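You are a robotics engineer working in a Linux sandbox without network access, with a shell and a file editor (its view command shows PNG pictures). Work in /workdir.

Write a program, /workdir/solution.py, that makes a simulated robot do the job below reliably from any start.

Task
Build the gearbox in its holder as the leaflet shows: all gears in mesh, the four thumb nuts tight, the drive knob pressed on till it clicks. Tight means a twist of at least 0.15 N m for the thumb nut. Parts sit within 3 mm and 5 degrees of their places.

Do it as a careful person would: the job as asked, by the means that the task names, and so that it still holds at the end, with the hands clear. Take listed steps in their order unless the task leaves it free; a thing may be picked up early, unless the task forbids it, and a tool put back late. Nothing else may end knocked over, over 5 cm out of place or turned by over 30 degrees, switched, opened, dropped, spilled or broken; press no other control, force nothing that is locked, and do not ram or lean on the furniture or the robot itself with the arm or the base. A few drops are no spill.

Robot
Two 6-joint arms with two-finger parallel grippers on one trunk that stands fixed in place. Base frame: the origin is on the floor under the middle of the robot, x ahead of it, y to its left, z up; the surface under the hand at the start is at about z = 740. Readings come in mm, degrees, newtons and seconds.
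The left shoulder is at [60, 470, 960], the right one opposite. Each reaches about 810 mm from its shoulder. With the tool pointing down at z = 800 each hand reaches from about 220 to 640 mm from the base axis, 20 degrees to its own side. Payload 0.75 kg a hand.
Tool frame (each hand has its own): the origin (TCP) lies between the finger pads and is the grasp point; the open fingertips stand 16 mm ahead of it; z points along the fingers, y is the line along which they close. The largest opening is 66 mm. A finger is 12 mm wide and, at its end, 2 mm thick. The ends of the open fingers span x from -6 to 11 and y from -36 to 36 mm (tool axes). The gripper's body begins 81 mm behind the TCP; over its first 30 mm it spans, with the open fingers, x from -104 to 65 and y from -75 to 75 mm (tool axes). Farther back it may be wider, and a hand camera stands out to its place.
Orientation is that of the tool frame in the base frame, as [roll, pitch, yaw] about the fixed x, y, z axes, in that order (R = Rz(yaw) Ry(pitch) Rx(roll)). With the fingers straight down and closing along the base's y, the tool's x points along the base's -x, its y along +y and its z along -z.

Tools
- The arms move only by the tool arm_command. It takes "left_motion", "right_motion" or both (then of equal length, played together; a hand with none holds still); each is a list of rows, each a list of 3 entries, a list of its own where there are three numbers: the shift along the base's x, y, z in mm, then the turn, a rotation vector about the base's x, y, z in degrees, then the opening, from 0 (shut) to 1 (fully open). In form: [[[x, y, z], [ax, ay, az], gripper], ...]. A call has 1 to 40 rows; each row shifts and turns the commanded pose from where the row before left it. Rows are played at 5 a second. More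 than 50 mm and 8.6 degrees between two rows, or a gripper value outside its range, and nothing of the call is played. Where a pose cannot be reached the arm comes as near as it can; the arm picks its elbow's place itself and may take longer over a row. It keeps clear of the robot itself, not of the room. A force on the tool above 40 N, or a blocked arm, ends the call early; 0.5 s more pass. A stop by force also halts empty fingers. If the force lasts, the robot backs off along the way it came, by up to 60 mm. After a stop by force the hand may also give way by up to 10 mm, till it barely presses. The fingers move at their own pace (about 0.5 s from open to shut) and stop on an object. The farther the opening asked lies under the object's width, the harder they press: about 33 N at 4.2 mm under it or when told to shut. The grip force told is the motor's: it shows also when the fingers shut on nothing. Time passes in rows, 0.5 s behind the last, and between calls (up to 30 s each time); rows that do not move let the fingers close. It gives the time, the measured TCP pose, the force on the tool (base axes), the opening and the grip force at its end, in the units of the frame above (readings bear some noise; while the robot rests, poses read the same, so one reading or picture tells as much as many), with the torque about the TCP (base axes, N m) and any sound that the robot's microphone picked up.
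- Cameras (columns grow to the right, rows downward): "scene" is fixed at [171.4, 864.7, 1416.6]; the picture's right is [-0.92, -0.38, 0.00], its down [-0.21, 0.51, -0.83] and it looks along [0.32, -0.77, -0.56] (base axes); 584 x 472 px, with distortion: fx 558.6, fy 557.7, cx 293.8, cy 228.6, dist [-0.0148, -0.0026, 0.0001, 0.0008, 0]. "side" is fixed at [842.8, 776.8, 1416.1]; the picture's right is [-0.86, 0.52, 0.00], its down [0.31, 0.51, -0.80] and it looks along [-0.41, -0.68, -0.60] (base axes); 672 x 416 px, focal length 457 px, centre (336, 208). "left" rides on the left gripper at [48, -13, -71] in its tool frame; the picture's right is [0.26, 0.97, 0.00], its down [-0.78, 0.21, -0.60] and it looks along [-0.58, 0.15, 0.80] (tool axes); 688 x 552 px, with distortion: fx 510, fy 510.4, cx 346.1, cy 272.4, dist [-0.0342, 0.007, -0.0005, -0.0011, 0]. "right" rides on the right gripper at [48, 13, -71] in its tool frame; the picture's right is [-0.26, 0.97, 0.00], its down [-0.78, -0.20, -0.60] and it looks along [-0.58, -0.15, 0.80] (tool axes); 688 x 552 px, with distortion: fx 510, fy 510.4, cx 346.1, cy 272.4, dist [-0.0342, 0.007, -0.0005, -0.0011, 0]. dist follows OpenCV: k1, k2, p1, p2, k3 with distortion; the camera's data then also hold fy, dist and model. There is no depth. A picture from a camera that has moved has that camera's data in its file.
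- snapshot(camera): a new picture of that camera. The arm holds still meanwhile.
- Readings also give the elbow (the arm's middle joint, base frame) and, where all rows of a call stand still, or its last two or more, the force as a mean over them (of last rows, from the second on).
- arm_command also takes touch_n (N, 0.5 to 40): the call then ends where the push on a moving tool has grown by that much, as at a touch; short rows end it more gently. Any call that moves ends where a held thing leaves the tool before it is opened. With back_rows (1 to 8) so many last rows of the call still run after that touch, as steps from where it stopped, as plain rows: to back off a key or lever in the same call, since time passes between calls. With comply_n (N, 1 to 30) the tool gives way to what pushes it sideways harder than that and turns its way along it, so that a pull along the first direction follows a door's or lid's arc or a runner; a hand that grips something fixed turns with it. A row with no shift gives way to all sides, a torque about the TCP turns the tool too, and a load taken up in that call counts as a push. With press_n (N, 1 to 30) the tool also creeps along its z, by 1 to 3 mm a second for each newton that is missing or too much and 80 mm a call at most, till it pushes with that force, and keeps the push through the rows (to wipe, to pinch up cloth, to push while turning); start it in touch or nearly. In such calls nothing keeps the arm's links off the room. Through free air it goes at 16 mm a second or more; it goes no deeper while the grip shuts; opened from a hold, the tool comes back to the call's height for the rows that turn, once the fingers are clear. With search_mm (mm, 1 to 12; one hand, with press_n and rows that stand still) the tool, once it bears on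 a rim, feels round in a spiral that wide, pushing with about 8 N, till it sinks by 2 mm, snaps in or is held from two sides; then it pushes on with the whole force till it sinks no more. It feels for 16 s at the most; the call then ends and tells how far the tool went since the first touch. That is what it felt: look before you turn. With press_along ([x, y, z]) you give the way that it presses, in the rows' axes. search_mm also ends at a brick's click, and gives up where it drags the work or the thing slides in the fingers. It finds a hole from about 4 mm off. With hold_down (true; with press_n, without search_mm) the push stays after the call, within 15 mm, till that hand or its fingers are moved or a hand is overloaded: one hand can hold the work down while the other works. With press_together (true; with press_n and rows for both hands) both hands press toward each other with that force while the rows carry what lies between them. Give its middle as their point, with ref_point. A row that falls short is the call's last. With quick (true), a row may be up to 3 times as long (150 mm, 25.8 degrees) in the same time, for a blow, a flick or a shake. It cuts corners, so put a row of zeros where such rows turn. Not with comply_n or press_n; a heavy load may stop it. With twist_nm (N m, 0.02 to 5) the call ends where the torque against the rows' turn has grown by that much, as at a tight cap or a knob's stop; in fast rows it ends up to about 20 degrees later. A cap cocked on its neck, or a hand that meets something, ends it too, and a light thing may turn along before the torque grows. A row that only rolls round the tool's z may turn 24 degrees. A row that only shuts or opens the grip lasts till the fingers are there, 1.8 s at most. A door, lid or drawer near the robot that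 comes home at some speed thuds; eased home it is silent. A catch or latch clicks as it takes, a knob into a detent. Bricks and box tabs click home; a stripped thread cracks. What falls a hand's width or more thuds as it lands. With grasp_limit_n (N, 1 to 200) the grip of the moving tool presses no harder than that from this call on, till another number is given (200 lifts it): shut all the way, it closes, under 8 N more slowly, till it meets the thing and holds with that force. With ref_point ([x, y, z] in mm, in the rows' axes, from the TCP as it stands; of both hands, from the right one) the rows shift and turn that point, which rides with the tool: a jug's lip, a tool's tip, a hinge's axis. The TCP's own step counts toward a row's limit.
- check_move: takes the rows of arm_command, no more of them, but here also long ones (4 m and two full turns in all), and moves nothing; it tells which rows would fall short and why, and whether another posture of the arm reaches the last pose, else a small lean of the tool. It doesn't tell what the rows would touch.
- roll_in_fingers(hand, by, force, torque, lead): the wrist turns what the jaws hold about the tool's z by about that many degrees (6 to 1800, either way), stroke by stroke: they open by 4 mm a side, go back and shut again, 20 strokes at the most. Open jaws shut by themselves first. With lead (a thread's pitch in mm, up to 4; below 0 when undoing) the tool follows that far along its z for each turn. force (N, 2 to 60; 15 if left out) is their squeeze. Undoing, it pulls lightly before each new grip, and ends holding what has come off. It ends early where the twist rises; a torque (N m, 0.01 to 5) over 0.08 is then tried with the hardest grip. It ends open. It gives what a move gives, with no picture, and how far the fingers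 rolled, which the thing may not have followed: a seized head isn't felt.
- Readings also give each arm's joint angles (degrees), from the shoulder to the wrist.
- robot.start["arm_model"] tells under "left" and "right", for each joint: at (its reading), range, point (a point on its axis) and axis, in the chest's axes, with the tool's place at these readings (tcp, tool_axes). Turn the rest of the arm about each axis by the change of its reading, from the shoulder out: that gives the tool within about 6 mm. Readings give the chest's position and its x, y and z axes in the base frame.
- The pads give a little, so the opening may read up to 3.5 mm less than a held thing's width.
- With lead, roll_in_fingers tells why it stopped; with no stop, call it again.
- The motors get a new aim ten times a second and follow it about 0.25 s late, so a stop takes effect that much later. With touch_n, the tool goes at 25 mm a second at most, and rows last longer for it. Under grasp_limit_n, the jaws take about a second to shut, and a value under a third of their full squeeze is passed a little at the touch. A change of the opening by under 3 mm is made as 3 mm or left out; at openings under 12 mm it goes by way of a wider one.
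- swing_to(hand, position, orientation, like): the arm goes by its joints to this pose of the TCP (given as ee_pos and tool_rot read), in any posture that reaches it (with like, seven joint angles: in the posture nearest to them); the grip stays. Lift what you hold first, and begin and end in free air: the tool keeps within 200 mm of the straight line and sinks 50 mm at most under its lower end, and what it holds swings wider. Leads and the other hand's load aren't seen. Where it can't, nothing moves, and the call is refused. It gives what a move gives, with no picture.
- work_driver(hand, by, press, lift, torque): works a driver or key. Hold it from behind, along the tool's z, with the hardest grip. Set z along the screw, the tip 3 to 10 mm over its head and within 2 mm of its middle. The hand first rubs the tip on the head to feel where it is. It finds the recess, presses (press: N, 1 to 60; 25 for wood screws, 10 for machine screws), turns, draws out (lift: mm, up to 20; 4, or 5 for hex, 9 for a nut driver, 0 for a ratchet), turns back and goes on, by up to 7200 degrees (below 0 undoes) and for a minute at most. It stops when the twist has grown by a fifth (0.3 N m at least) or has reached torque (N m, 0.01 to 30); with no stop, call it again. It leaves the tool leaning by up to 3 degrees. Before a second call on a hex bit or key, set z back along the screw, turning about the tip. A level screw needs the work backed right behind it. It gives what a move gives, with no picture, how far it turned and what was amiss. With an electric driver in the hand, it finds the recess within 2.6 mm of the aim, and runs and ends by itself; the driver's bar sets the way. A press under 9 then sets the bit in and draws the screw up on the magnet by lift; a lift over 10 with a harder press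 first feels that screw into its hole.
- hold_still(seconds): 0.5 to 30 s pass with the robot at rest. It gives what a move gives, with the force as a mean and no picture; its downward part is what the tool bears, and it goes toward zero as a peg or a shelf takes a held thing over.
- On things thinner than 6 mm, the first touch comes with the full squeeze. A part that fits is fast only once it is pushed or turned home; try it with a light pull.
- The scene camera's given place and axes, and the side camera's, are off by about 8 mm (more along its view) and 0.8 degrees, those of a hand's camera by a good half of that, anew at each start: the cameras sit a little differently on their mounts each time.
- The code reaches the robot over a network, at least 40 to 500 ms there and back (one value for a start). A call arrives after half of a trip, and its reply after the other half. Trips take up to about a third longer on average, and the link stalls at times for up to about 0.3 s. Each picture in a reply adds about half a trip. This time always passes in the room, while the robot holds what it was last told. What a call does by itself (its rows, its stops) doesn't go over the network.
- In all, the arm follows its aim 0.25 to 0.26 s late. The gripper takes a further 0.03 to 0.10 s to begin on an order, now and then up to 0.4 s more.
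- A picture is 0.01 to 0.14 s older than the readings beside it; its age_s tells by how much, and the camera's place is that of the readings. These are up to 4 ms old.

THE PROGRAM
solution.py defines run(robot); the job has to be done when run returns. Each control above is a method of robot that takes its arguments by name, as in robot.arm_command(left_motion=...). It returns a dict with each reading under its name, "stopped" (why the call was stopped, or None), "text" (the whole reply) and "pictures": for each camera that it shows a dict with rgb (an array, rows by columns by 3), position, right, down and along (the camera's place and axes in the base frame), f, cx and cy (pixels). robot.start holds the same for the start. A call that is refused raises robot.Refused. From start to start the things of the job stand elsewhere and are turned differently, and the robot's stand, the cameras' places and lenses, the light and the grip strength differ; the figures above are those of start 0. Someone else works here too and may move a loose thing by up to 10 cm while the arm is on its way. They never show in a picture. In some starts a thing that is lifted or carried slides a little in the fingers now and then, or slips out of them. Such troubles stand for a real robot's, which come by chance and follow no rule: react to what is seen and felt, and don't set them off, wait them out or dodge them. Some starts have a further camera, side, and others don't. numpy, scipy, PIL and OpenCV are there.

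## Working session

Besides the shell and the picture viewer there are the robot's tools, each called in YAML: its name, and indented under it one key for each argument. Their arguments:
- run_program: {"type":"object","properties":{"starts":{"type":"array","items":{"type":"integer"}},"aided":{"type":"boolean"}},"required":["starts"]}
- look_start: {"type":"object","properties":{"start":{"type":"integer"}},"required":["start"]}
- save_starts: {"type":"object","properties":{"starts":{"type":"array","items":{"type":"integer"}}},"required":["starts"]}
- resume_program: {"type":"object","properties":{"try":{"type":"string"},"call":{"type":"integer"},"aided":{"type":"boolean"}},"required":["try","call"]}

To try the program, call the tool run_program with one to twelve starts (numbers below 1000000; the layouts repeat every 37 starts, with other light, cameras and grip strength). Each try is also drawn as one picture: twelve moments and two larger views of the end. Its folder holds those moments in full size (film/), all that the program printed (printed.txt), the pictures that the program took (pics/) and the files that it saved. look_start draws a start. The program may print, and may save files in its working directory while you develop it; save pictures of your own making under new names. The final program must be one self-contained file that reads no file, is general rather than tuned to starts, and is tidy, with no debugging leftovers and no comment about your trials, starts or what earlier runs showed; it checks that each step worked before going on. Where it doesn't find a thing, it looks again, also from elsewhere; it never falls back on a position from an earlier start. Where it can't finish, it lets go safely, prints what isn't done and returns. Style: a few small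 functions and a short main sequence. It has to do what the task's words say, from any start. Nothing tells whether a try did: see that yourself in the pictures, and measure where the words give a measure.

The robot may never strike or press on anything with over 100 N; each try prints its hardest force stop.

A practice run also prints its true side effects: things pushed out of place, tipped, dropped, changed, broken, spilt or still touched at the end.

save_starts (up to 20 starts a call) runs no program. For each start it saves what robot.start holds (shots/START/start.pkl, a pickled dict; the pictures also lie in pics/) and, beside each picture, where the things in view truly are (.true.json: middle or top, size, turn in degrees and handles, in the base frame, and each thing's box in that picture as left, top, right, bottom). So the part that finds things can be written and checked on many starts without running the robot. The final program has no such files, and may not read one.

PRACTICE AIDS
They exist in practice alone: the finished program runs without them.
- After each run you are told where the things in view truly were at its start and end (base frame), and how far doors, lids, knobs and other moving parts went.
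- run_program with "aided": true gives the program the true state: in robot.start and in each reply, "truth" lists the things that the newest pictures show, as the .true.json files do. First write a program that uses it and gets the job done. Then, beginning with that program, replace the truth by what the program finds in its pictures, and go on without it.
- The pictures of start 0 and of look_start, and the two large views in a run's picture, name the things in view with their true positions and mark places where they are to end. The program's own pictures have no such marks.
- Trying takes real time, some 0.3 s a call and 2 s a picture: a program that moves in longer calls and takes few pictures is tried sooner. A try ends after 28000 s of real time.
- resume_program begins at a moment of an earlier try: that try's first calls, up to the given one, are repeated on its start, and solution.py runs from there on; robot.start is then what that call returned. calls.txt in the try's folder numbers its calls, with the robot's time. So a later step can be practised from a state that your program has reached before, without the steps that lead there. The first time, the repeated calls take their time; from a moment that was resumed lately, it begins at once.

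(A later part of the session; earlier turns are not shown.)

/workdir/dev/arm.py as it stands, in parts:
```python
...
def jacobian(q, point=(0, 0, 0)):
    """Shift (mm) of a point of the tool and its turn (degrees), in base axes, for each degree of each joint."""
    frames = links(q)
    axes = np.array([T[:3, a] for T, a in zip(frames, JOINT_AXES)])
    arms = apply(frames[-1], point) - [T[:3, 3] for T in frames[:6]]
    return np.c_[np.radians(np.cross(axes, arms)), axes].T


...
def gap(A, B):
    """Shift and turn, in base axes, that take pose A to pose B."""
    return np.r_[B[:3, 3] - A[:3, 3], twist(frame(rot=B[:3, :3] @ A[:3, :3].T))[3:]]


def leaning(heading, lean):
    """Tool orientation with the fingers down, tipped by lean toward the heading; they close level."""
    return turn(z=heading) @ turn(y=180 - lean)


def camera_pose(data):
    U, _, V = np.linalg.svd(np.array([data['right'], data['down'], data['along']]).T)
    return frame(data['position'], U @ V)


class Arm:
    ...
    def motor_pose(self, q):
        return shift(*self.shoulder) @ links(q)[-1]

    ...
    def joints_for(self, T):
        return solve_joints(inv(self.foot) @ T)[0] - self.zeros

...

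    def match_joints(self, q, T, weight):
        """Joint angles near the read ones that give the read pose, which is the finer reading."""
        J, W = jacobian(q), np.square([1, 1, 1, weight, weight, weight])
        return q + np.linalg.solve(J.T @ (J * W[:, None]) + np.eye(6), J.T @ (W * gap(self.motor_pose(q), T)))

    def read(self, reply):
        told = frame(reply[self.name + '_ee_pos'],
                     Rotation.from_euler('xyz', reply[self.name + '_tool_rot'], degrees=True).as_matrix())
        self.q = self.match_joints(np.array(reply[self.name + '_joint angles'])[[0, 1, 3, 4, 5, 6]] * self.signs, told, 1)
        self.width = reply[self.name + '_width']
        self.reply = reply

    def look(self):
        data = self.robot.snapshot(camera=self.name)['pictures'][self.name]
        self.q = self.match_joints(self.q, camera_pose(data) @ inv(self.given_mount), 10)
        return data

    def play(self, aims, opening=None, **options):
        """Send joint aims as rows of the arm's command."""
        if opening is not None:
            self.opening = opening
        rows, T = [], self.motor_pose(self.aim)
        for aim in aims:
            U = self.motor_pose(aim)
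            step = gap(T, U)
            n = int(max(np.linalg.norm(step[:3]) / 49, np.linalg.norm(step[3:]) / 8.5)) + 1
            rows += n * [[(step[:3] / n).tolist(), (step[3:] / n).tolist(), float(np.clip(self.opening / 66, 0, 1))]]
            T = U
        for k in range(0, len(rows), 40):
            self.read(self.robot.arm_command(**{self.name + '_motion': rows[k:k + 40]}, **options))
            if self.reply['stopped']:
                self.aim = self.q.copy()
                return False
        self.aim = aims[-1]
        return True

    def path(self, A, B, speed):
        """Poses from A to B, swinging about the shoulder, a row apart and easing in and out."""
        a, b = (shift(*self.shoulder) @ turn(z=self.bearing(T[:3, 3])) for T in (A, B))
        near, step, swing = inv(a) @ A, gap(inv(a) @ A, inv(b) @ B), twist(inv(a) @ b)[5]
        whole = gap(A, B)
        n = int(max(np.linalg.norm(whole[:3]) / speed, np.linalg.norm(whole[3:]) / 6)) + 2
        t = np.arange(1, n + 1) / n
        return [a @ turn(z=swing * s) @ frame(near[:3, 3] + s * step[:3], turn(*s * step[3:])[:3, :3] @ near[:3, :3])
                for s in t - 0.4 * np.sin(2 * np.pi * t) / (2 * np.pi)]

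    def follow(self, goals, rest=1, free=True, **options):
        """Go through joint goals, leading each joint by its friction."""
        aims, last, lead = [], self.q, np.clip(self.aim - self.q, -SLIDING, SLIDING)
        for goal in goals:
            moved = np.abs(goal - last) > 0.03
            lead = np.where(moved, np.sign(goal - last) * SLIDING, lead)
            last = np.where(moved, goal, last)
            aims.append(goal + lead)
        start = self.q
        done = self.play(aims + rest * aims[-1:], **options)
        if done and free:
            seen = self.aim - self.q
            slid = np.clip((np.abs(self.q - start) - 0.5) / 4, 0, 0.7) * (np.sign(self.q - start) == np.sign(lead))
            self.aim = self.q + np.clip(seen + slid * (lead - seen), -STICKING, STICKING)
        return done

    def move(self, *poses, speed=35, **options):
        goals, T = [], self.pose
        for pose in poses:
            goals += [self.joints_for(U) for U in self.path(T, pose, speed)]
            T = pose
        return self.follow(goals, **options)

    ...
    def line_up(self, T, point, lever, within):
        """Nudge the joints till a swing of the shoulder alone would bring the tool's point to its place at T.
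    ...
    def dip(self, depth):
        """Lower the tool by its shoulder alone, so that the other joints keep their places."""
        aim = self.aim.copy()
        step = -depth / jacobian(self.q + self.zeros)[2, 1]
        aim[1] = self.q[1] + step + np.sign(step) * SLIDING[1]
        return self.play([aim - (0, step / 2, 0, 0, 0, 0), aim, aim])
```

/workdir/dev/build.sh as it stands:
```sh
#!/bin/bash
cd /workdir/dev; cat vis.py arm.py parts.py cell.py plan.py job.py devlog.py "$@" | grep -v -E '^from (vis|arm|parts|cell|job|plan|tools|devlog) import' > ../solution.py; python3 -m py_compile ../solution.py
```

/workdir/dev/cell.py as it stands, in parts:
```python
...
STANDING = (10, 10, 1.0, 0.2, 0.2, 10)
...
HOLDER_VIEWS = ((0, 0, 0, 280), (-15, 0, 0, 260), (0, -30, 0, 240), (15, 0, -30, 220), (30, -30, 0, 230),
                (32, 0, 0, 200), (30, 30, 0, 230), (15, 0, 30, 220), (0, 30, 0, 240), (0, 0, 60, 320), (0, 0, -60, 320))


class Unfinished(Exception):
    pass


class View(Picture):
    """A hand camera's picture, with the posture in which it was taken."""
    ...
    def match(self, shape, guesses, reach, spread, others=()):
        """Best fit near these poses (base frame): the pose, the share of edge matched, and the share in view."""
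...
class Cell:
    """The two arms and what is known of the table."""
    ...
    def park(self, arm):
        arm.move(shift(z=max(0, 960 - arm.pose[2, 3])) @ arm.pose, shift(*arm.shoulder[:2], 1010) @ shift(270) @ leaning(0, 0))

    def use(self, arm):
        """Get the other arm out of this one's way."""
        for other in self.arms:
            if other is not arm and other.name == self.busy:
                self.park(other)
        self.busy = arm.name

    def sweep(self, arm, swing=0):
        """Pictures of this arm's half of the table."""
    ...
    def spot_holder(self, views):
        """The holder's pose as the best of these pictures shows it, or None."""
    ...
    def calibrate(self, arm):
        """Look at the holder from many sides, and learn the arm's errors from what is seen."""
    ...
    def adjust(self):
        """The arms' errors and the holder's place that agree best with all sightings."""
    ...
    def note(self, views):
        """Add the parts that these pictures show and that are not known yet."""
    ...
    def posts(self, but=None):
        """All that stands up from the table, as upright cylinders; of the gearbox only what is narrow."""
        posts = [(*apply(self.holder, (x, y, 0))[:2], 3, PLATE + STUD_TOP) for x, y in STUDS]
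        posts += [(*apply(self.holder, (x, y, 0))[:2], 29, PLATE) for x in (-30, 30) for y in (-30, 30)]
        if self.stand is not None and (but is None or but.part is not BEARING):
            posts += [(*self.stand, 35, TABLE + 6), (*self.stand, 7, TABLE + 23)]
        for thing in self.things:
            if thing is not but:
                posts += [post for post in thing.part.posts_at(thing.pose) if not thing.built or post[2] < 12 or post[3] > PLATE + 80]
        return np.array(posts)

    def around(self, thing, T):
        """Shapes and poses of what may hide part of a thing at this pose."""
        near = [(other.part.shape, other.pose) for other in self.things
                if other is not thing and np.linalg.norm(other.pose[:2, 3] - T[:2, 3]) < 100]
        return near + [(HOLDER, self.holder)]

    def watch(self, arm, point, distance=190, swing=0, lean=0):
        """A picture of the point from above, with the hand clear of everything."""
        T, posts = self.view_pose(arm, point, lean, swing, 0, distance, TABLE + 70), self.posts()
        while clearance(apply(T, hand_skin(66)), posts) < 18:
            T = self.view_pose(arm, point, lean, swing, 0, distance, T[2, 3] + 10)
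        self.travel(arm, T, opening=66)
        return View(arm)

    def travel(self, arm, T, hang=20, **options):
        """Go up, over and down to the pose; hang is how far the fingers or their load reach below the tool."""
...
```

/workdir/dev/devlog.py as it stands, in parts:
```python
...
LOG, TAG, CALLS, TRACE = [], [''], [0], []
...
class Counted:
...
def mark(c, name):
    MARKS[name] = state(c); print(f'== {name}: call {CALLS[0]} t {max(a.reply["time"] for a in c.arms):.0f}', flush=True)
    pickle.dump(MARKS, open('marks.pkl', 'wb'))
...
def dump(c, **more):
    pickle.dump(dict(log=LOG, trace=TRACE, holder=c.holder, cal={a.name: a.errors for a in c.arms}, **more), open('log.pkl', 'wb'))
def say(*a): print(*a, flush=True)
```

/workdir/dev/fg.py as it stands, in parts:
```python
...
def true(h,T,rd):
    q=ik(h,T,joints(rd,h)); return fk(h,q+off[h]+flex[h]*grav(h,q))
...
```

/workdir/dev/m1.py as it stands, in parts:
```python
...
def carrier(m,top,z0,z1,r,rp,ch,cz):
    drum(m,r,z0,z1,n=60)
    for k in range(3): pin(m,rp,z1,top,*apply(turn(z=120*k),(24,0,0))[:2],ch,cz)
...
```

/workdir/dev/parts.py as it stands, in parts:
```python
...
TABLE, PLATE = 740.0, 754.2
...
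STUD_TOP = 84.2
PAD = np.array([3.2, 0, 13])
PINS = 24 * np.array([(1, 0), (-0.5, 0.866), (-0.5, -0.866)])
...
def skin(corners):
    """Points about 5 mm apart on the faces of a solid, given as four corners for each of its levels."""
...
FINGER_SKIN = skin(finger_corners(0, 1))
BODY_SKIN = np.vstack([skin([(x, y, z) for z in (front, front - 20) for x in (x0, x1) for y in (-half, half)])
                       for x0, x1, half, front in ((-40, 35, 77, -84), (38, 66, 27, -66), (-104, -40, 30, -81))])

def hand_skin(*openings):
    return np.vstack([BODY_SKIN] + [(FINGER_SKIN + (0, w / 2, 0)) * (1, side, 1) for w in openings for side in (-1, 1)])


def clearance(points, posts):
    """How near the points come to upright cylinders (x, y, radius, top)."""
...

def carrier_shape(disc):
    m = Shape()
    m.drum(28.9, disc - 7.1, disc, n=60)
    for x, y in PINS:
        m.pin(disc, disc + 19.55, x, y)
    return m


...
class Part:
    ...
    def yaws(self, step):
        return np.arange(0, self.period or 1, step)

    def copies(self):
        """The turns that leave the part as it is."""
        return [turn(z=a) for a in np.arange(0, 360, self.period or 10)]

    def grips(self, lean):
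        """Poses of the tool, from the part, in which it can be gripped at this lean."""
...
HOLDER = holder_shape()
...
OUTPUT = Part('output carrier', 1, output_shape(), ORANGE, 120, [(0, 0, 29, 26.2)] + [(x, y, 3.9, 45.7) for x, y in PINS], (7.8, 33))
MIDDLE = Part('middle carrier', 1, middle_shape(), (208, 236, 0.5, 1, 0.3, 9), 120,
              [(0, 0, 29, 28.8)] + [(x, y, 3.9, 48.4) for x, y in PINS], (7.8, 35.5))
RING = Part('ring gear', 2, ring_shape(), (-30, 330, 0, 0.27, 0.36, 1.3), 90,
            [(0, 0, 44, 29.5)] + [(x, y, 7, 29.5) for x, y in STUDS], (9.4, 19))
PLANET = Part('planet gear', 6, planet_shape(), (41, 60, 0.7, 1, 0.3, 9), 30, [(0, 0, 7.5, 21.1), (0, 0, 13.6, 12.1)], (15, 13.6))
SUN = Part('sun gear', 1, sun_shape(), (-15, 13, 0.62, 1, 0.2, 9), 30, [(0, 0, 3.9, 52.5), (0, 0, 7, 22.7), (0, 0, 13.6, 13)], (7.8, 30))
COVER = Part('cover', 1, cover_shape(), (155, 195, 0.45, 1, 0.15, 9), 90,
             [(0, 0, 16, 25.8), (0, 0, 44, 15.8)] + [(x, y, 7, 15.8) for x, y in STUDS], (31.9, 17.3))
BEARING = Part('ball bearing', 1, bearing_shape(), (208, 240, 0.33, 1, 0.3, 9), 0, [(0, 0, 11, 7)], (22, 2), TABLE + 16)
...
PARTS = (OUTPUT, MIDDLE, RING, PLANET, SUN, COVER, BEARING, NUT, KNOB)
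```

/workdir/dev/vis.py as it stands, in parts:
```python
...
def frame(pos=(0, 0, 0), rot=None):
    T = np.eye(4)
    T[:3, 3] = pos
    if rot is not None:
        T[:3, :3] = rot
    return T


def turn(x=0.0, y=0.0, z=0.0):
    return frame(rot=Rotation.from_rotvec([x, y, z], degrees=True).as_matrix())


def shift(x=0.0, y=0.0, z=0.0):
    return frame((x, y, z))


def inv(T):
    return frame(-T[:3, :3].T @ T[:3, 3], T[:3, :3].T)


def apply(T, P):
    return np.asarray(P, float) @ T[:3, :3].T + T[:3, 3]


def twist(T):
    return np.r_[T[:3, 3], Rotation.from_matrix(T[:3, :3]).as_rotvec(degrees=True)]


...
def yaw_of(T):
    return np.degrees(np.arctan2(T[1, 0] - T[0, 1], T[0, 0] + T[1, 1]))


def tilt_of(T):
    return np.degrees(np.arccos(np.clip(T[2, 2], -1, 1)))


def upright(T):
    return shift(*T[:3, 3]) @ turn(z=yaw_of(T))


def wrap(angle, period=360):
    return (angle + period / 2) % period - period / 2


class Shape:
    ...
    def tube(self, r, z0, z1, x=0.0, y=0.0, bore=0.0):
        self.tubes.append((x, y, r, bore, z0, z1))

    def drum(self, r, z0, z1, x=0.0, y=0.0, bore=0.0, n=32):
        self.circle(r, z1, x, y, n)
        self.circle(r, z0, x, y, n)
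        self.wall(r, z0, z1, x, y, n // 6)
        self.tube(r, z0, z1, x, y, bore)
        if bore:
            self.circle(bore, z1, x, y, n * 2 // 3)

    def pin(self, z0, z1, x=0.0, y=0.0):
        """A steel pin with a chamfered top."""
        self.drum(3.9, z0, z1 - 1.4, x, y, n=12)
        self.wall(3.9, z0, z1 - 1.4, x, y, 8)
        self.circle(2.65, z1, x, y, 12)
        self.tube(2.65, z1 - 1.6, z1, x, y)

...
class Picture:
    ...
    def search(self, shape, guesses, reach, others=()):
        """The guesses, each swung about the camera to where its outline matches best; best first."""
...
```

```bash
cd /workdir/dev; python3 - <<'E'
s=open('arm.py').read()
a=s.index("    def match_joints"); b=s.index("    def play(")
s=s[:a]+'''    def match_joints(self, q, T, weight):
        """Joint angles near these that give the pose, which is the finer reading."""
        J, W = jacobian(q), np.square([1, 1, 1, weight, weight, weight])
        return q + np.linalg.solve(J.T @ (J * W[:, None]) + np.eye(6), J.T @ (W * gap(self.motor_pose(q), T)))

    def read(self, reply):
        told = frame(reply[self.name + '_ee_pos'],
                     Rotation.from_euler('xyz', reply[self.name + '_tool_rot'], degrees=True).as_matrix())
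        self.q = self.match_joints(np.array(reply[self.name + '_joint angles'])[[0, 1, 3, 4, 5, 6]] * self.signs, told, 1)
        self.width = reply[self.name + '_width']
        self.reply = reply

    def look(self):
        data = self.robot.snapshot(camera=self.name)['pictures'][self.name]
        told = frame(self.motor_pose(self.q)[:3, 3], (camera_pose(data) @ inv(self.given_mount))[:3, :3])
        self.q = self.match_joints(self.q, told, 10)
        return data

'''+s[b:]
a=s.index("    def path("); b=s.index("    def follow(")
s=s[:a]+'''    def swing(self, T):
        """How far the tool's heading is turned from the way in which the arm points."""
        return wrap(heading_of(T) - self.bearing(T[:3, 3]))

    def path(self, A, B, speed):
        """Poses from A to B, swinging about the shoulder, a row apart and easing in and out."""
        ends = []
        for T in (A, B):
            bearing = self.bearing(T[:3, 3])
            place = apply(turn(z=-bearing), T[:3, 3] - self.shoulder)
            ends.append(np.r_[bearing, place, self.swing(T), twist(turn(y=-180) @ turn(z=-heading_of(T)) @ T)[3:]])
        whole, step = gap(A, B), ends[1] - ends[0]
        n = int(max(np.linalg.norm(whole[:3]) / speed, np.linalg.norm(whole[3:]) / 6, abs(step[4]) / 7)) + 2
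        t = np.arange(1, n + 1) / n
        return [shift(*self.shoulder) @ turn(z=v[0]) @ shift(*v[1:4]) @ leaning(v[4], 0) @ turn(*v[5:])
                for v in ends[0] + np.outer(t - 0.4 * np.sin(2 * np.pi * t) / (2 * np.pi), step)]

'''+s[b:]
s=s.replace('''def camera_pose(data):''','''def heading_of(T):
    return yaw_of(T @ turn(y=-180))


def camera_pose(data):''')
open('arm.py','w').write(s)

s=open('parts.py').read()
s=s.replace('''BODY_SKIN = np.vstack([skin([(x, y, z) for z in (front, front - 20) for x in (x0, x1) for y in (-half, half)])
                       for x0, x1, half, front in ((-40, 35, 77, -84), (38, 66, 27, -66), (-104, -40, 30, -81))])''',
'''BODY_SKIN = np.vstack([skin([(x, y, z) for z in levels for x in (x0, x1) for y in (-half, half)]) for x0, x1, half, *levels in
                       ((-40, 35, 77, -84, -110), (38, 66, 27, -66, -92), (-104, -40, 30, -81, -100), (-30, 35, 35, -110, -190))])''')
s=s.replace('''def carrier_shape(disc):''','''def carrier_shape(disc, planets=0):
    """A carrier's disc and pins, with so many planets on them."""''').replace('''    for x, y in PINS:
        m.pin(disc, disc + 19.55, x, y)
''','''    for x, y in PINS[planets:]:
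        m.pin(disc, disc + 19.55, x, y)
    for x, y in PINS[:planets]:
        m.drum(7.47, disc + 12.1, disc + 21.1, x, y, 4.12)
        m.tube(13, disc, disc + 12, x, y)
''')
open('parts.py','w').write(s)

s=open('cell.py').read()
s=s.replace('''        posts += [(*apply(self.holder, (x, y, 0))[:2], 29, PLATE) for x in (-30, 30) for y in (-30, 30)]
''','''        posts += [(*apply(self.holder, (x, y, 0))[:2], 29, PLATE) for x in (-30, 30) for y in (-30, 30)] + [PLATFORM]
''')
s=s.replace('''class Unfinished''','''PLATFORM = (185 - 1e5, 0, 1e5, 833)


class Unfinished''').replace("(0, 0, -60, 320))\n\n\nPLATFORM","(0, 0, -60, 320))\nPLATFORM")
s=s.replace('''    def watch(self, arm, point, distance=190, swing=0, lean=0):
        """A picture of the point from above, with the hand clear of everything."""
''','''    def watch(self, arm, point, distance=190, swing=0):
        """A picture of the point from above, with the hand clear of everything."""
        self.use(arm)
        lean = np.clip((np.linalg.norm(point[:2] - arm.shoulder[:2]) - 640) / 4, 0, 25) - np.clip((330 - point[0]) / 3, 0, 30)
''')
open('cell.py','w').write(s)
E
cat > plan.py <<'E'
from cell import *

LEANS = (0, 8, 15, 20, 25, 30, 35, 40, 45, 50)
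STRETCH = 592


def rate(arm, T, hand, posts):
    """Merit of a tool pose: clear of the posts, well within reach, and with the wrist little twisted."""
    swing = abs(arm.swing(T))
    stretch = np.inf if swing > 145 else max(arm.stretch(T), arm.stretch(shift(z=max(0, PLATE + 135 - T[2, 3])) @ T))
    if stretch > STRETCH or apply(T, BODY_SKIN)[:, 2].min() < TABLE + 8:
        return -np.inf
    room = clearance(apply(T, hand), posts)
    return -np.inf if room < 1 else -24 / min(room, 14) - max(stretch - 570, 0) / 15 - (swing / 60) ** 2


def best_pose(arm, poses, hand, posts):
    return max(((rate(arm, T, hand, posts), T) for T in poses), key=lambda pair: pair[0])


def choose_grip(cell, arm, thing, goals):
    """Merit, tool pose for taking the thing, and the pose in which the thing is then set down."""
    part, posts = thing.part, cell.posts(thing)
    wide, narrow = (hand_skin(part.width, min(part.width + more, 66)) for more in (14, 7))
    own = part.posts[1:] if part is RING else part.posts[2:]
    best = (-np.inf, None, None)
    for lean in LEANS:
        cost = lean / 12 + max(lean - 35, 0) / 3
        for grip in part.grips(lean):
            if -3.4 - cost < best[0] or part in (RING, OUTPUT, MIDDLE) and clearance(apply(grip, wide), own) < 3:
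                continue
            take, pick = best_pose(arm, [thing.pose @ copy @ grip for copy in part.copies()], wide, posts)
            if take - 1.7 - cost > best[0]:
                put, place = best_pose(arm, [goal @ copy @ grip for goal in goals for copy in part.copies()], narrow, posts)
                if take + put - cost > best[0]:
                    best = (take + put - cost, pick, place @ inv(pick) @ thing.pose)
    return best


def free_places(cell, thing):
    """Places on the table with room round them, those first that both arms reach best."""
    others = np.array([(*other.pose[:2, 3], other.part.radius) for other in cell.things if other is not thing] +
                      [(*cell.stand, 35)] * (cell.stand is not None))
    places = []
    for x in range(310 + int(thing.part.radius), 620, 15):
        for y in range(-360, 361, 15):
            beside = np.maximum(np.abs(apply(inv(cell.holder), (x, y, PLATE))[:2]) - (65, 75), 0)
            room = min(np.linalg.norm(beside), (np.hypot(others[:, 0] - x, others[:, 1] - y) - others[:, 2]).min()) - thing.part.radius
            if room > 12:
                places.append((np.hypot(x - 60, abs(y) + 470) - 3 * min(room, 40), x, y))
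    return [shift(x, y, TABLE) for _, x, y in sorted(places)]


def choose_way(cell, things, goals):
    """Arm, thing and goals for the next pick: these goals if they can be reached well, else a place on the way."""
    merit, arm, thing = max(((choose_grip(cell, arm, thing, goals)[0], arm, thing) for thing in things for arm in cell.arms),
                            key=lambda way: way[0])
    best = (merit, arm, thing, goals)
    if merit > -16:
        return best[1:]
    for thing in things:
        for place in free_places(cell, thing)[:60:6]:
            stops = [place @ turn(z=a) for a in thing.part.yaws(15)]
            (first, _, stop), arm = max(((choose_grip(cell, arm, thing, stops), arm) for arm in cell.arms), key=lambda way: way[0][0])
            if first > -np.inf:
                now, thing.pose = thing.pose, stop
                second = max(choose_grip(cell, arm, thing, goals)[0] for arm in cell.arms)
                thing.pose = now
                if min(first, second) - 4 > best[0]:
                    best = (min(first, second) - 4, arm, thing, [stop])
            if best[0] > -16:
                return best[1:]
    if best[0] == -np.inf:
        raise Unfinished(f'no way was found to take the {things[0].part.name} to its place')
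    return best[1:]
E
cat > job.py <<'E'
from plan import *

IN_HAND = (2, 2, 2, 4, 4, 8)
SEATED = (0.5, 0.5, 5, 0.5, 0.5, 10)
SHAKES = ((1.5, 0, 0), (-1.5, 0, 0), (0, 1.5, 0), (0, -1.5, 0), (0, 0, 1.5), (0, 0, -1.5))
TWISTS = ((0, 0, 6), (0, 0, -6), (0, 0, 12), (0, 0, -12))


class Setback(Exception):
    pass


class Load:
    """A thing in a hand."""

    def __init__(self, cell, arm, thing):
        self.cell, self.arm, self.thing, self.part = cell, arm, thing, thing.part
        self.held = inv(arm.pose) @ thing.pose

    @property
    def pose(self):
        return self.arm.pose @ self.held

    def tool_for(self, T):
        return T @ inv(self.held)

    def height(self, goal):
        return self.pose[2, 3] - goal[2, 3]

    def feel(self):
        if self.arm.width < 0.6 * self.part.width:
            raise Setback('not in the fingers')

    def look(self):
        """See how the thing lies in the fingers now."""
        self.feel()
        view = View(self.arm)
        T = inv(self.arm.mount) @ self.held
        others = [view.fingers] + [(shape, inv(view.camera) @ U) for shape, U in self.cell.around(self.thing, self.pose)]
        fits = [view.fit(self.part.shape, U, IN_HAND, others, (8, 6, 4, 3, 2, 2), prior=T)
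                for U in [T] + [U for _, U in view.search(self.part.shape, [T], 20, others)]]
        T, share, _ = max(fits, key=lambda fit: fit[1])
        say('  in hand', twist(inv(self.held) @ self.arm.mount @ T), 'share %.2f' % share, 'width', self.arm.width)  # dev
        LOG[-1].update(tag='held', part=self.part.name, T=T)  # dev
        if share > 0.55:
            self.held = self.arm.mount @ T
        return share > 0.55

    def go(self, T, **options):
        self.arm.move(self.tool_for(T), **options)
        self.feel()

    def carry(self, T):
        self.cell.travel(self.arm, self.tool_for(T), hang=self.arm.pose[2, 3] - self.pose[2, 3])
        self.feel()

    def sink(self, goal, step=7):
        """One short step down toward the goal; gives how far the thing went."""
        before = self.height(goal)
        heights = np.linspace(before, max(before - step, -3), 4)[1:]
        self.arm.follow([self.arm.joints_for(self.tool_for(shift(z=z) @ goal)) for z in heights], free=False)
        self.feel()
        say('   sink', twist(inv(goal) @ self.pose), self.arm.aim - self.arm.q, self.arm.reply[self.arm.name + '_contact_force'])  # dev
        return before - self.height(goal)

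    def let_go(self):
        self.thing.pose = upright(self.pose)
        self.arm.grip(min(self.part.width + 7, 66))
        self.arm.move(shift(z=30) @ self.arm.pose, speed=12, rest=0)


def check_place(cell, view, thing, reach, spread=STANDING, shape=None, hiders=None):
    """Whether the picture shows the thing about where it is thought to be; if so its pose is brought up to date."""
    turns = (0, -8, 8) if thing.part.period else (0,)
    T, share, seen = view.match(shape or thing.part.shape, [thing.pose @ turn(z=a) for a in turns], reach, spread,
                                hiders or cell.around(thing, thing.pose))
    say('  place', thing.part.name, twist(inv(thing.pose) @ T), 'share %.2f seen %.2f' % (share, seen))  # dev
    LOG[-1].update(tag='place', part=thing.part.name, T=inv(view.camera) @ T)  # dev
    there = share > 0.6 and abs(T[2, 3] - thing.pose[2, 3]) < 3
    if there:
        thing.pose = upright(T)
    return there


def middle_of(thing):
    return apply(thing.pose, (0, 0, thing.part.height / 2))


def take(cell, arm, thing, goals):
    """Pick a loose thing up in a grip that suits the goals; gives the load and the goal that it suits."""
    part = thing.part
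    if not check_place(cell, cell.watch(arm, middle_of(thing)), thing, 20):
        raise Setback('not where it was')
    merit, pick, goal = choose_grip(cell, arm, thing, goals)
    if pick is None:
        raise Setback('no room to grip it')
    say('  grip', arm.name, 'merit %.1f lean %.0f swing %.0f' % (merit, 180 - tilt_of(pick), arm.swing(pick)))  # dev
    grip = inv(thing.pose) @ pick
    cell.travel(arm, shift(z=22) @ pick, opening=min(part.width + 14, 66))
    if not check_place(cell, View(arm), thing, 12):
        raise Setback('not where it was')
    pick = thing.pose @ grip
    arm.move(shift(z=5) @ pick, speed=8)
    arm.line_up(pick, PAD, 0, 1.0)
    arm.dip(arm.pose[2, 3] - pick[2, 3])
    say('  at pick', twist(inv(pick) @ arm.pose))  # dev
    arm.grip(0)
    load = Load(cell, arm, thing)
    say('  closed', twist(inv(pick) @ arm.pose), arm.width)  # dev
    arm.move(shift(z=30) @ arm.pose, speed=10)
    load.look()
    return load, goal


def lower(load, goal, tricks, near):
    """Feel the way down to the goal, shaking or twisting the load where it sticks."""
    left = list(tricks)
    while load.height(goal) > near and left:
        if load.sink(goal) > 1:
            left = list(tricks)
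        elif load.height(goal) < near + 1.5:
            break
        else:
            x, y, yaw = left.pop(0)
            aside = goal @ shift(x, y) @ turn(z=yaw)
            if load.arm.stretch(load.tool_for(aside)) < STRETCH + 8:
                load.sink(aside, 5)
    return load.height(goal) < near + 1.5


def insert(load, goal, entry, near=2):
    """Lower the load on to its goal; entry is the height above it at which the two first meet."""
    arm, part = load.arm, load.part
    load.carry(shift(z=entry + 14) @ goal)
    for attempt in range(4):
        load.look()
        load.go(shift(z=entry + 6) @ goal, speed=5)
        arm.line_up(load.tool_for(shift(z=entry) @ goal), load.held[:3, 3], 50 * (part in (RING, COVER)), 0.7)
        arm.dip(load.height(goal) - max(entry - 4, -1))
        say('   dip', twist(inv(goal) @ load.pose), arm.aim - arm.q)  # dev
        if lower(load, goal, TWISTS + SHAKES[:4] if part in (PLANET, SUN, MIDDLE) else SHAKES, near):
            return True
        load.go(shift(z=entry + 14) @ goal, speed=8)
    return False


def fetch(cell, part, goals):
    """Get such a part into a hand that can bring it to one of the goals."""
    for _ in range(4):
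        arm, thing, stops = choose_way(cell, [thing for thing in cell.things if thing.part is part and not thing.built], goals)
        load, goal = take(cell, arm, thing, stops)
        if stops is goals:
            return load, goal
        say('  relay to', goal[:3, 3])  # dev
        load.carry(shift(z=12) @ goal)
        lower(load, goal, SHAKES[:1], 0.5)
        load.let_go()
        thing.pose[2, 3] = TABLE


def fit(cell, part, goals, entry, near=2):
    load, goal = fetch(cell, part, goals)
    done = insert(load, goal, entry, near)
    say('  inserted', done, load.height(goal))  # dev
    load.let_go()
    thing = load.thing
    thing.built, thing.pose = True, goal
    view = cell.watch(load.arm, middle_of(thing))
    return thing, view


def planet_seats(cell, carrier):
    """Poses of planets on the carrier's pins, with their teeth in the ring's gaps."""
    seats = apply(inv(cell.holder) @ carrier.pose, np.c_[PINS, np.full(3, carrier.part.posts[0, 3])])
    return [cell.holder @ shift(x, y, z) @ turn(z=15 - 2 * np.degrees(np.arctan2(y, x))) for x, y, z in seats]


def sun_seat(cell, carrier):
    """Pose of a gear in the middle of the carrier's planets, with its teeth in their gaps."""
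    T = inv(cell.holder) @ carrier.pose
    return cell.holder @ shift(z=T[2, 3] + carrier.part.posts[0, 3]) @ turn(z=4 * yaw_of(T))


def planets(cell, carrier):
    built = []
    for k in range(3):
        thing, view = fit(cell, PLANET, planet_seats(cell, carrier)[k:k + 1], 19.5)
        built.append(thing)
        hiders = [(other.part.shape, other.pose) for other in cell.things if other.built and other.part is RING]
        check_place(cell, view, carrier, 6, SEATED, carrier_shape(carrier.part.posts[0, 3], k + 1), hiders + [(HOLDER, cell.holder)])
        for planet, seat in zip(built, planet_seats(cell, carrier)):
            planet.pose = seat
        check_place(cell, view, thing, 6, SEATED)
        mark(cell, 'planet %d' % sum(t.built and t.part is PLANET for t in cell.things))  # dev


def place(cell, part, goals, entry, near=2):
    thing, view = fit(cell, part, goals, entry, near)
    check_place(cell, view, thing, 10, SEATED)
    mark(cell, part.name + ' %d' % sum(t.built and t.part is part for t in cell.things))  # dev
    return thing


def survey(cell):
    for arm in cell.arms:
        cell.park(arm)
    views = [view for arm in cell.arms for view in cell.sweep(arm)]
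    cell.holder = cell.spot_holder(views)
    for arm in cell.arms:
        say(cell.calibrate(arm), len(cell.sightings), twist(cell.holder), arm.errors)
    say(np.linalg.norm(cell.adjust(), axis=1))
    say(cell.note(views), *[(t.part.name[:6], t.pose[:3, 3].round().astype(int).tolist()) for t in cell.things])
    mark(cell, 'survey')  # dev


def stack(cell):
    H = cell.holder
    output = place(cell, OUTPUT, [H @ shift(z=-8.6) @ turn(z=a) for a in range(0, 120, 15)], 8.6)
    place(cell, RING, [H], STUD_TOP)
    planets(cell, output)
    middle = place(cell, MIDDLE, [sun_seat(cell, output) @ turn(z=a) for a in range(0, 120, 30)], 12.1)
    place(cell, RING, [H @ shift(z=29.5)], STUD_TOP - 29.5)
    planets(cell, middle)
    place(cell, SUN, [sun_seat(cell, middle)], 12.1)
    place(cell, COVER, [H @ shift(z=59)], 39.6)
    place(cell, BEARING, [H @ shift(z=78)], 20.6, 4.5)
E
cat > exp14.py <<'E'
def run(robot):
    robot=Counted(robot); c=Cell(robot)
    try:
        survey(c); stack(c)
    finally: dump(c)
E
./build.sh exp14.py
cat > p2.py <<'E'
from tools import *
from plan import *
import time,json,glob,sys
class Rb: start=pickle.load(open('/workdir/shots/0/start.pkl','rb'))
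N={p.name:p for p in PARTS}; N['gearbox cover']=COVER
def layout(s):
    T={}
    for f in glob.glob(f'/workdir/shots/{s}/pics/*.true.json'):
        d=json.load(open(f))
        for t in (d if isinstance(d,list) else d.get('things',[])): T[(t['name'],tuple(t['centre']))]=t
    return list(T.values())
if __name__=='__main__':
  for t in layout(0)[:2]: print(t)
  print({t['name'] for s in range(37) for t in layout(s)})
E
python3 p2.py; ls /workdir/dev/*.pkl /workdir/*
```

```text
{'name': 'output carrier', 'centre': [517.0, 428.0, 763.0], 'size': [58.0, 58.0, 46.0], 'yaw': 114.0, 'tilt': 0, 'foot_top_z': [740.0, 786.0]}
{'name': 'middle carrier', 'centre': [524.0, 273.0, 764.0], 'size': [58.0, 58.0, 49.0], 'yaw': 29.0, 'tilt': 0, 'foot_top_z': [740.0, 789.0], 'box': [602, 307, 629, 354]}
{'gearbox cover', 'ball bearing', 'ring gear', 'middle carrier', 'thumb nut', 'output carrier', 'sun gear', 'planet gear'}
/workdir/dev/base.pkl
/workdir/dev/fit_bal.pkl
/workdir/dev/fit_gea.pkl
/workdir/dev/fit_mid.pkl
/workdir/dev/fit_out.pkl
/workdir/dev/fit_pla.pkl
/workdir/dev/fit_rin.pkl
/workdir/dev/fit_sun.pkl
/workdir/dev/fit_thu.pkl
/workdir/dev/k3.pkl
/workdir/dev/k5.pkl
/workdir/exp1.py
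/workdir/exp2.py
/workdir/exp3.py
/workdir/holders.py
/workdir/lib0.py
/workdir/show.py
/workdir/solution.py

/workdir/__pycache__:
solution.cpython-313.pyc

/workdir/dev:
arm.py
base.pkl
build.sh
c1.py
cell.py
col.py
devlog.py
exp10.py
exp11.py
exp12.py
exp13.py
exp14.py
exp4.py
exp5.py
exp6.py
exp7.py
exp8.py
exp9.py
f1.py
f10.py
f11.py
f12.py
f13.py
f14.py
f2.py
f3.py
f4.py
f5.py
f6.py
f7.py
f8.py
f9.py
fg.py
fg2.py
fit_bal.pkl
fit_gea.pkl
fit_mid.pkl
fit_out.pkl
fit_pla.pkl
fit_rin.pkl
fit_sun.pkl
fit_thu.pkl
g1.py
g2.py
job.py
k1.py
k2.py
k3.pkl
k3.py
k4.py
k5.pkl
k5.py
kin.py
m1.py
m2.py
p1.py
p2.py
parts.py
plan.py
s1.py
t1.py
tools.py
v1.py
v2.py
v3.py
v4.py
v5.py
v6.py
v7.py
v8.py
vis.py

/workdir/pics:
a.png
b.png
knob.png
m1.png
m2.png
m3.png
m4.png
m5.png
m6.png
m7.png
m8.png

/workdir/runs:
003_start6
004_start6
005_start6
006_start12
006_start27
006_start4
007_start12
007_start4
008_start4
009_start12
010_start12
011_start0
011_start21
011_start6
012_start12
013_start12
013_start4
014_start12
014_start6
015_start12
016_start12

/workdir/shots:
0
1
10
11
12
13
14
15
16
17
18
19
2
20
21
22
23
24
25
26
27
28
29
3
30
31
32
33
34
35
36
4
5
6
7
8
9

/workdir/start0:
pics
```

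run_program:
  starts: [12,6,27]

```text
start 12: the program crashed; ended at 774 s after 545 calls; force stops 0; side effects: none; picture: runs/017_start12/film.png
truly, at the start (base frame, mm): output carrier middle [513.0, 438.0, 763.0], turned -53.0 degrees; middle carrier middle [548.0, 226.0, 764.0], turned 138.0 degrees; sun gear middle [678.0, 280.0, 766.0], turned -107.0 degrees; ring gear middle [352.0, 479.0, 755.0], turned 152.0 degrees; planet gear middle [542.0, -325.0, 750.0], turned -76.0 degrees; planet gear middle [400.0, 21.0, 750.0], turned 87.0 degrees; planet gear middle [333.0, -300.0, 750.0], turned -127.0 degrees; ring gear middle [422.0, 289.0, 755.0], turned 165.0 degrees; planet gear middle [375.0, -128.0, 750.0], turned 165.0 degrees; planet gear middle [349.0, 156.0, 750.0], turned -109.0 degrees; planet gear middle [345.0, -8.0, 750.0], turned -174.0 degrees; gearbox cover middle [524.0, -72.0, 753.0], turned -86.0 degrees; ball bearing middle [466.0, -243.0, 759.0], turned -107.0 degrees; thumb nut middle [608.0, 0.0, 747.0], turned 124.0 degrees; thumb nut middle [320.0, 356.0, 747.0], turned 56.0 degrees; thumb nut middle [318.0, 59.0, 747.0], turned 105.0 degrees
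truly, at the end (base frame, mm): output carrier middle [530.0, 101.0, 769.0], turned -72.0 degrees; middle carrier middle [529.0, 101.0, 797.0], turned 134.0 degrees; sun gear middle [529.0, 102.0, 829.0], turned -125.0 degrees; ring gear middle [529.0, 101.0, 800.0], turned 90.0 degrees; planet gear middle [512.0, 85.0, 813.0], turned -26.0 degrees; planet gear middle [525.0, 77.0, 783.0], turned 143.0 degrees; planet gear middle [552.0, 95.0, 813.0], turned -91.0 degrees; ring gear middle [530.0, 101.0, 770.0], turned 180.0 degrees; planet gear middle [524.0, 124.0, 813.0], turned -178.0 degrees; planet gear middle [512.0, 117.0, 783.0], turned -97.0 degrees; planet gear middle [553.0, 108.0, 783.0], turned -99.0 degrees; gearbox cover middle [529.0, 100.0, 828.0], turned -90.0 degrees; ball bearing middle [466.0, -243.0, 759.0], turned -107.0 degrees; thumb nut middle [608.0, 0.0, 747.0], turned 124.0 degrees; thumb nut middle [320.0, 356.0, 747.0], turned 56.0 degrees; thumb nut middle [318.0, 59.0, 747.0], turned 105.0 degrees
 0.87 -0.57  0.81  0.5  -0.75]
   line [ 0.71 -1.81] [-0.16  0.46  0.12] h 12.4 [-0.29  0.85 -0.59  0.4   0.29 -0.26]
   line [-0.39 -0.42] [-0.13  0.49  0.34] h 14.2 [-0.35  0.83 -0.46  0.52  0.19 -0.44]
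   dip [ 1.44 -0.76 41.66 -0.25 -0.88 -0.22] [-0.33  1.64 -0.54  0.83  0.67 -0.62]
   sink [-0.37  1.94 34.81 -0.34 -0.2   0.07] [-0.05  1.47 -0.43  1.13  0.57 -1.11] [0.5, -0.3, 2.9]
   sink [-0.98  1.61 29.35 -0.4  -0.26  0.34] [-0.24  1.7  -0.58  0.59  0.7  -0.28] [0.9, -0.1, 2.2]
   sink [-1.2   1.03 23.56 -0.36 -0.21  0.22] [-0.2   1.61 -0.46  0.67  0.58 -0.41] [0.3, 0.3, 3.8]
   sink [-1.01  1.06 17.69 -0.23 -0.47  0.02] [-0.16  1.61 -0.54  0.67  0.77 -0.73] [-1.8, 0.4, 2.2]
   sink [-1.31  0.81 12.5  -0.2  -0.43  0.02] [-0.11  1.68 -0.48  0.47  0.63 -0.49] [-3.1, 1.3, 2.1]
   sink [-0.77  0.76  8.22 -0.38 -0.41  0.06] [ 0.14  1.72 -0.43  0.97  0.57 -0.9 ] [2.0, -0.9, 3.2]
   sink [-1.09  0.9   5.1  -0.19 -0.27  0.05] [-0.17  1.83 -0.25  0.11  0.12 -0.05] [-0.8, 0.6, 3.2]
   sink [-0.81 -0.17  1.76 -0.6  -0.47 -0.13] [-0.22  1.76 -0.41  1.97  0.55 -1.95] [1.1, -0.7, 4.0]
  inserted True 1.7559721322775204
  place cover [-0.66  0.21  1.4   0.    0.01 -0.13] share 0.80 seen 0.92
== cover 1: call 545 t 774
Traceback (most recent call last):
  File "solution.py", line 1281, in run
    survey(c); stack(c)
               ~~~~~^^^
  File "solution.py", line 1237, in stack
    place(cell, BEARING, [H @ shift(z=78)], 20.6, 4.5)
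    ~~~~~^^^^^^^^^^^^^^^^^^^^^^^^^^^^^^^^^^^^^^^^^^^^^
  File "solution.py", line 1209, in place
    thing, view = fit(cell, part, goals, entry, near)
                  ~~~^^^^^^^^^^^^^^^^^^^^^^^^^^^^^^^^
  File "solution.py", line 1173, in fit
    load, goal = fetch(cell, part, goals)
                 ~~~~~^^^^^^^^^^^^^^^^^^^
  File "solution.py", line 1161, in fetch
    arm, thing, stops = choose_way(cell, [thing for thing in cell.things if thing.part is part and not thing.built], goals)
                        ~~~~~~~~~~^^^^^^^^^^^^^^^^^^^^^^^^^^^^^^^^^^^^^^^^^^^^^^^^^^^^^^^^^^^^^^^^^^^^^^^^^^^^^^^^^^^^^^^^^
  File "solution.py", line 1011, in choose_way
    raise Unfinished(f'no way was found to take the {things[0].part.name} to its place')
<run_path>.Unfinished: no way was found to take the ball bearing to its place

start 6: the program crashed; ended at 922 s after 584 calls; force stops 1, the hardest at 40 N; side effects: none; picture: runs/017_start6/film.png
truly, at the start (base frame, mm): output carrier middle [396.0, 133.0, 763.0], turned 60.0 degrees; middle carrier middle [562.0, -127.0, 764.0], turned -45.0 degrees; sun gear middle [543.0, 192.0, 766.0], turned -41.0 degrees; ring gear middle [432.0, 262.0, 755.0], turned 85.0 degrees; planet gear middle [575.0, -273.0, 750.0], turned 47.0 degrees; planet gear middle [384.0, -14.0, 750.0], turned 78.0 degrees; planet gear middle [415.0, -324.0, 750.0], turned 77.0 degrees; ring gear middle [635.0, 311.0, 755.0], turned -171.0 degrees; planet gear middle [646.0, -138.0, 750.0], turned 125.0 degrees; planet gear middle [343.0, -344.0, 750.0], turned 75.0 degrees; planet gear middle [327.0, -18.0, 750.0], turned -99.0 degrees; gearbox cover middle [621.0, -366.0, 753.0], turned -108.0 degrees; ball bearing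 middle [396.0, -232.0, 759.0], turned -64.0 degrees; thumb nut middle [430.0, -65.0, 747.0], turned -21.0 degrees; thumb nut middle [467.0, 109.0, 747.0], turned -161.0 degrees; thumb nut middle [329.0, 41.0, 747.0], turned -78.0 degrees
truly, at the end (base frame, mm): output carrier middle [530.0, 0.0, 769.0], turned 3.0 degrees; middle carrier middle [623.0, 195.0, 768.0], turned -82.0 degrees; sun gear middle [543.0, 192.0, 766.0], turned -41.0 degrees; ring gear middle [531.0, 1.0, 770.0], turned 90.0 degrees; planet gear middle [551.0, -11.0, 783.0], turned 151.0 degrees; planet gear middle [526.0, -15.0, 783.0], turned 54.0 degrees; planet gear middle [415.0, -324.0, 750.0], turned 77.0 degrees; ring gear middle [652.0, 159.0, 771.0], turned -156.0 degrees; planet gear middle [674.0, -124.0, 750.0], turned 150.0 degrees; planet gear middle [343.0, -344.0, 750.0], turned 75.0 degrees; planet gear middle [542.0, 17.0, 787.0], turned -140.0 degrees; gearbox cover middle [621.0, -366.0, 753.0], turned -108.0 degrees; ball bearing middle [396.0, -232.0, 759.0], turned -64.0 degrees; thumb nut middle [430.0, -65.0, 747.0], turned -21.0 degrees; thumb nut middle [467.0, 109.0, 747.0], turned -161.0 degrees; thumb nut middle [329.0, 41.0, 747.0], turned -78.0 degrees
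7  0.87 -2.81 -0.04  0.55 -4.11]
   line [ 14.96 -45.54] [-2.34 -0.88 -1.08] h 25.0 [-8.43  0.87 -4.95 -0.04  0.6  -7.76]
   line [ 14.89 -45.47] [-2.33 -0.87 -1.08] h 25.0 [-12.49   0.87  -7.03  -0.04   0.61 -11.44]
   line [ 14.83 -45.38] [-2.33 -0.86 -1.03] h 24.9 [-16.54   0.86  -9.1   -0.04   0.64 -15.15]
   line [ 14.83 -45.23] [-2.33 -0.86 -1.02] h 24.8 [-20.57   0.85 -11.15  -0.04   0.64 -18.88]
   dip [26.04 38.44 79.43  0.72 -0.59  1.02] [-20.56   3.71 -11.09  -0.03   0.62 -18.88]
   sink [144.53 173.    31.97  15.47   1.72   3.37] [-18.29 -17.62  30.15  -1.92 -11.47 -25.98] [-8.5, 5.0, -0.5]
   sink [144.32 174.9   -9.74  15.75   1.58   3.57] [-18.29 -15.21  26.77  -1.69 -10.93 -25.41] [-9.5, 5.5, 4.8]
  inserted True -9.741517546756086
  place ring gear [-5.17 -2.29 -0.85 -0.19  0.62 -0.33] share 0.29 seen 0.63
== ring gear 2: call 572 t 900
  place planet gear [-0.76  0.16 -0.02 -0.02  0.    0.07] share 0.81 seen 1.00
  grip right merit -11.7 lean 35 swing 0
  place planet gear [-0.14 -0.06 -0.05 -0.01  0.02  0.03] share 0.84 seen 0.90
   line [ 2.27 -0.73] [ 0.24 -0.07  0.  ] h 6.0 [ 0.04  1.3  -0.7   0.58  0.38 -0.45]
   line [ 0.18 -0.52] [-0.04  0.13 -0.07] h 9.4 [-0.12  0.86 -0.85  0.12  0.5   0.01]
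  at pick [-4.4  -0.05 -2.71  0.1  -0.83 -0.16]
  closed [-4.91 -0.46 -2.83  0.38 -0.9  -0.27] 0.0
Traceback (most recent call last):
  File "solution.py", line 1281, in run
    survey(c); stack(c)
               ~~~~~^^^
  File "solution.py", line 1234, in stack
    planets(cell, middle)
    ~~~~~~~^^^^^^^^^^^^^^
  File "solution.py", line 1198, in planets
    thing, view = fit(cell, PLANET, planet_seats(cell, carrier)[k:k + 1], 19.5)
                  ~~~^^^^^^^^^^^^^^^^^^^^^^^^^^^^^^^^^^^^^^^^^^^^^^^^^^^^^^^^^^
  File "solution.py", line 1173, in fit
    load, goal = fetch(cell, part, goals)
                 ~~~~~^^^^^^^^^^^^^^^^^^^
  File "solution.py", line 1162, in fetch
    load, goal = take(cell, arm, thing, stops)
                 ~~~~^^^^^^^^^^^^^^^^^^^^^^^^^
  File "solution.py", line 1122, in take
    load.look()
    ~~~~~~~~~^^
  File "solution.py", line 1047, in look
    self.feel()
    ~~~~~~~~~^^
  File "solution.py", line 1043, in feel
    raise Setback('not in the fingers')
<run_path>.Setback: not in the fingers

start 27: the program crashed; ended at 2567 s after 1625 calls; force stops 0; side effects: none; picture: runs/017_start27/film.png
truly, at the start (base frame, mm): output carrier middle [535.0, 228.0, 763.0], turned 138.0 degrees; middle carrier middle [402.0, 256.0, 764.0], turned 32.0 degrees; sun gear middle [543.0, 83.0, 766.0], turned -99.0 degrees; ring gear middle [394.0, 498.0, 755.0], turned 53.0 degrees; planet gear middle [499.0, -111.0, 750.0], turned -110.0 degrees; planet gear middle [495.0, -286.0, 750.0], turned 177.0 degrees; planet gear middle [281.0, -134.0, 750.0], turned 180.0 degrees; ring gear middle [535.0, 357.0, 755.0], turned -88.0 degrees; planet gear middle [487.0, -46.0, 750.0], turned -59.0 degrees; planet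 gear middle [541.0, -56.0, 750.0], turned -8.0 degrees; planet gear middle [540.0, -233.0, 750.0], turned 98.0 degrees; gearbox cover middle [373.0, -174.0, 753.0], turned 95.0 degrees; ball bearing middle [263.0, -232.0, 759.0], turned -95.0 degrees; thumb nut middle [532.0, 31.0, 747.0], turned 175.0 degrees; thumb nut middle [322.0, 159.0, 747.0], turned -107.0 degrees; thumb nut middle [198.0, -251.0, 747.0], turned -70.0 degrees
truly, at the end (base frame, mm): output carrier middle [430.0, 101.0, 773.0], turned -176.0 degrees; middle carrier middle [429.0, 102.0, 801.0], turned 89.0 degrees; sun gear middle [434.0, 122.0, 825.0], turned -27.0 degrees; ring gear middle [431.0, 104.0, 804.0], turned 0.0 degrees; planet gear middle [432.0, 78.0, 789.0], turned -162.0 degrees; planet gear middle [424.0, 128.0, 815.0], turned 179.0 degrees; planet gear middle [409.0, 113.0, 786.0], turned 178.0 degrees; ring gear middle [430.0, 100.0, 774.0], turned -90.0 degrees; planet gear middle [450.0, 116.0, 786.0], turned 168.0 degrees; planet gear middle [455.0, 108.0, 817.0], turned -74.0 degrees; planet gear middle [418.0, 84.0, 819.0], turned 123.0 degrees; gearbox cover middle [434.0, 101.0, 856.0], turned 87.0 degrees; ball bearing middle [263.0, -232.0, 759.0], turned -95.0 degrees; thumb nut middle [532.0, 31.0, 747.0], turned 175.0 degrees; thumb nut middle [322.0, 159.0, 747.0], turned -107.0 degrees; thumb nut middle [224.0, -348.0, 747.0], turned -95.0 degrees
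 8.0]
   sink [ 2.6   1.33 29.11  0.55 -0.88  0.21] [-0.13  1.48  0.31  0.23  0.5   0.28] [4.4, 6.3, 7.3]
   sink [ 3.7   1.5  29.12  0.65 -1.01  0.09] [0.25 1.53 0.54 0.37 0.39 0.13] [5.3, 4.9, 8.8]
   sink [ 4.17  0.96 28.91  0.6  -0.95  0.03] [0.31 1.39 0.41 0.3  0.58 0.2 ] [6.9, 8.1, 8.8]
   sink [ 2.11  1.29 28.71  0.67 -0.85 -0.1 ] [ 0.14  1.79  0.02  0.38  0.63 -0.18] [5.5, 7.1, 8.8]
   sink [ 2.2   0.56 29.01  0.63 -0.83 -0.19] [ 0.17  1.84 -0.35  0.38  0.92 -0.18] [-1.0, -2.6, 4.5]
   sink [ 1.59  2.4  28.72  0.87 -0.48 -0.29] [-0.2   1.59  0.36  0.09  0.46 -0.38] [3.7, 5.4, 10.5]
   sink [ 0.12  3.05 28.62  0.94 -0.34 -0.34] [-0.31  1.55  0.08 -0.05  0.78 -0.46] [3.7, 7.7, 6.9]
   sink [ 2.54  1.25 29.12  0.71 -0.88 -0.01] [-0.14  1.81  0.09  0.29  0.56  0.01] [1.1, 3.2, 7.8]
   sink [ 1.36 -0.9  29.22  0.19 -0.56 -0.1 ] [-0.14  1.84 -0.18  0.46  0.23 -0.23] [-6.8, -7.9, 3.3]
   sink [ 3.32  1.37 29.03  0.83 -1.01 -0.15] [ 0.21  1.78 -0.04  0.35  0.91 -0.08] [6.9, 7.2, 9.0]
   sink [ 2.64  1.08 29.15  0.46 -0.79  0.07] [0.21 1.46 0.43 0.4  0.31 0.01] [1.4, 0.8, 5.3]
  inserted False 53.55335272389891
  place cover [ 0.2   4.36  0.93  1.3  -0.85 -0.09] share 0.38 seen 0.87
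== cover 1: call 1625 t 2567
Traceback (most recent call last):
  File "solution.py", line 1281, in run
    survey(c); stack(c)
               ~~~~~^^^
  File "solution.py", line 1237, in stack
    place(cell, BEARING, [H @ shift(z=78)], 20.6, 4.5)
    ~~~~~^^^^^^^^^^^^^^^^^^^^^^^^^^^^^^^^^^^^^^^^^^^^^
  File "solution.py", line 1209, in place
    thing, view = fit(cell, part, goals, entry, near)
                  ~~~^^^^^^^^^^^^^^^^^^^^^^^^^^^^^^^^
  File "solution.py", line 1173, in fit
    load, goal = fetch(cell, part, goals)
                 ~~~~~^^^^^^^^^^^^^^^^^^^
  File "solution.py", line 1161, in fetch
    arm, thing, stops = choose_way(cell, [thing for thing in cell.things if thing.part is part and not thing.built], goals)
                        ~~~~~~~~~~^^^^^^^^^^^^^^^^^^^^^^^^^^^^^^^^^^^^^^^^^^^^^^^^^^^^^^^^^^^^^^^^^^^^^^^^^^^^^^^^^^^^^^^^^
  File "solution.py", line 1011, in choose_way
    raise Unfinished(f'no way was found to take the {things[0].part.name} to its place')
<run_path>.Unfinished: no way was found to take the ball bearing to its place
```

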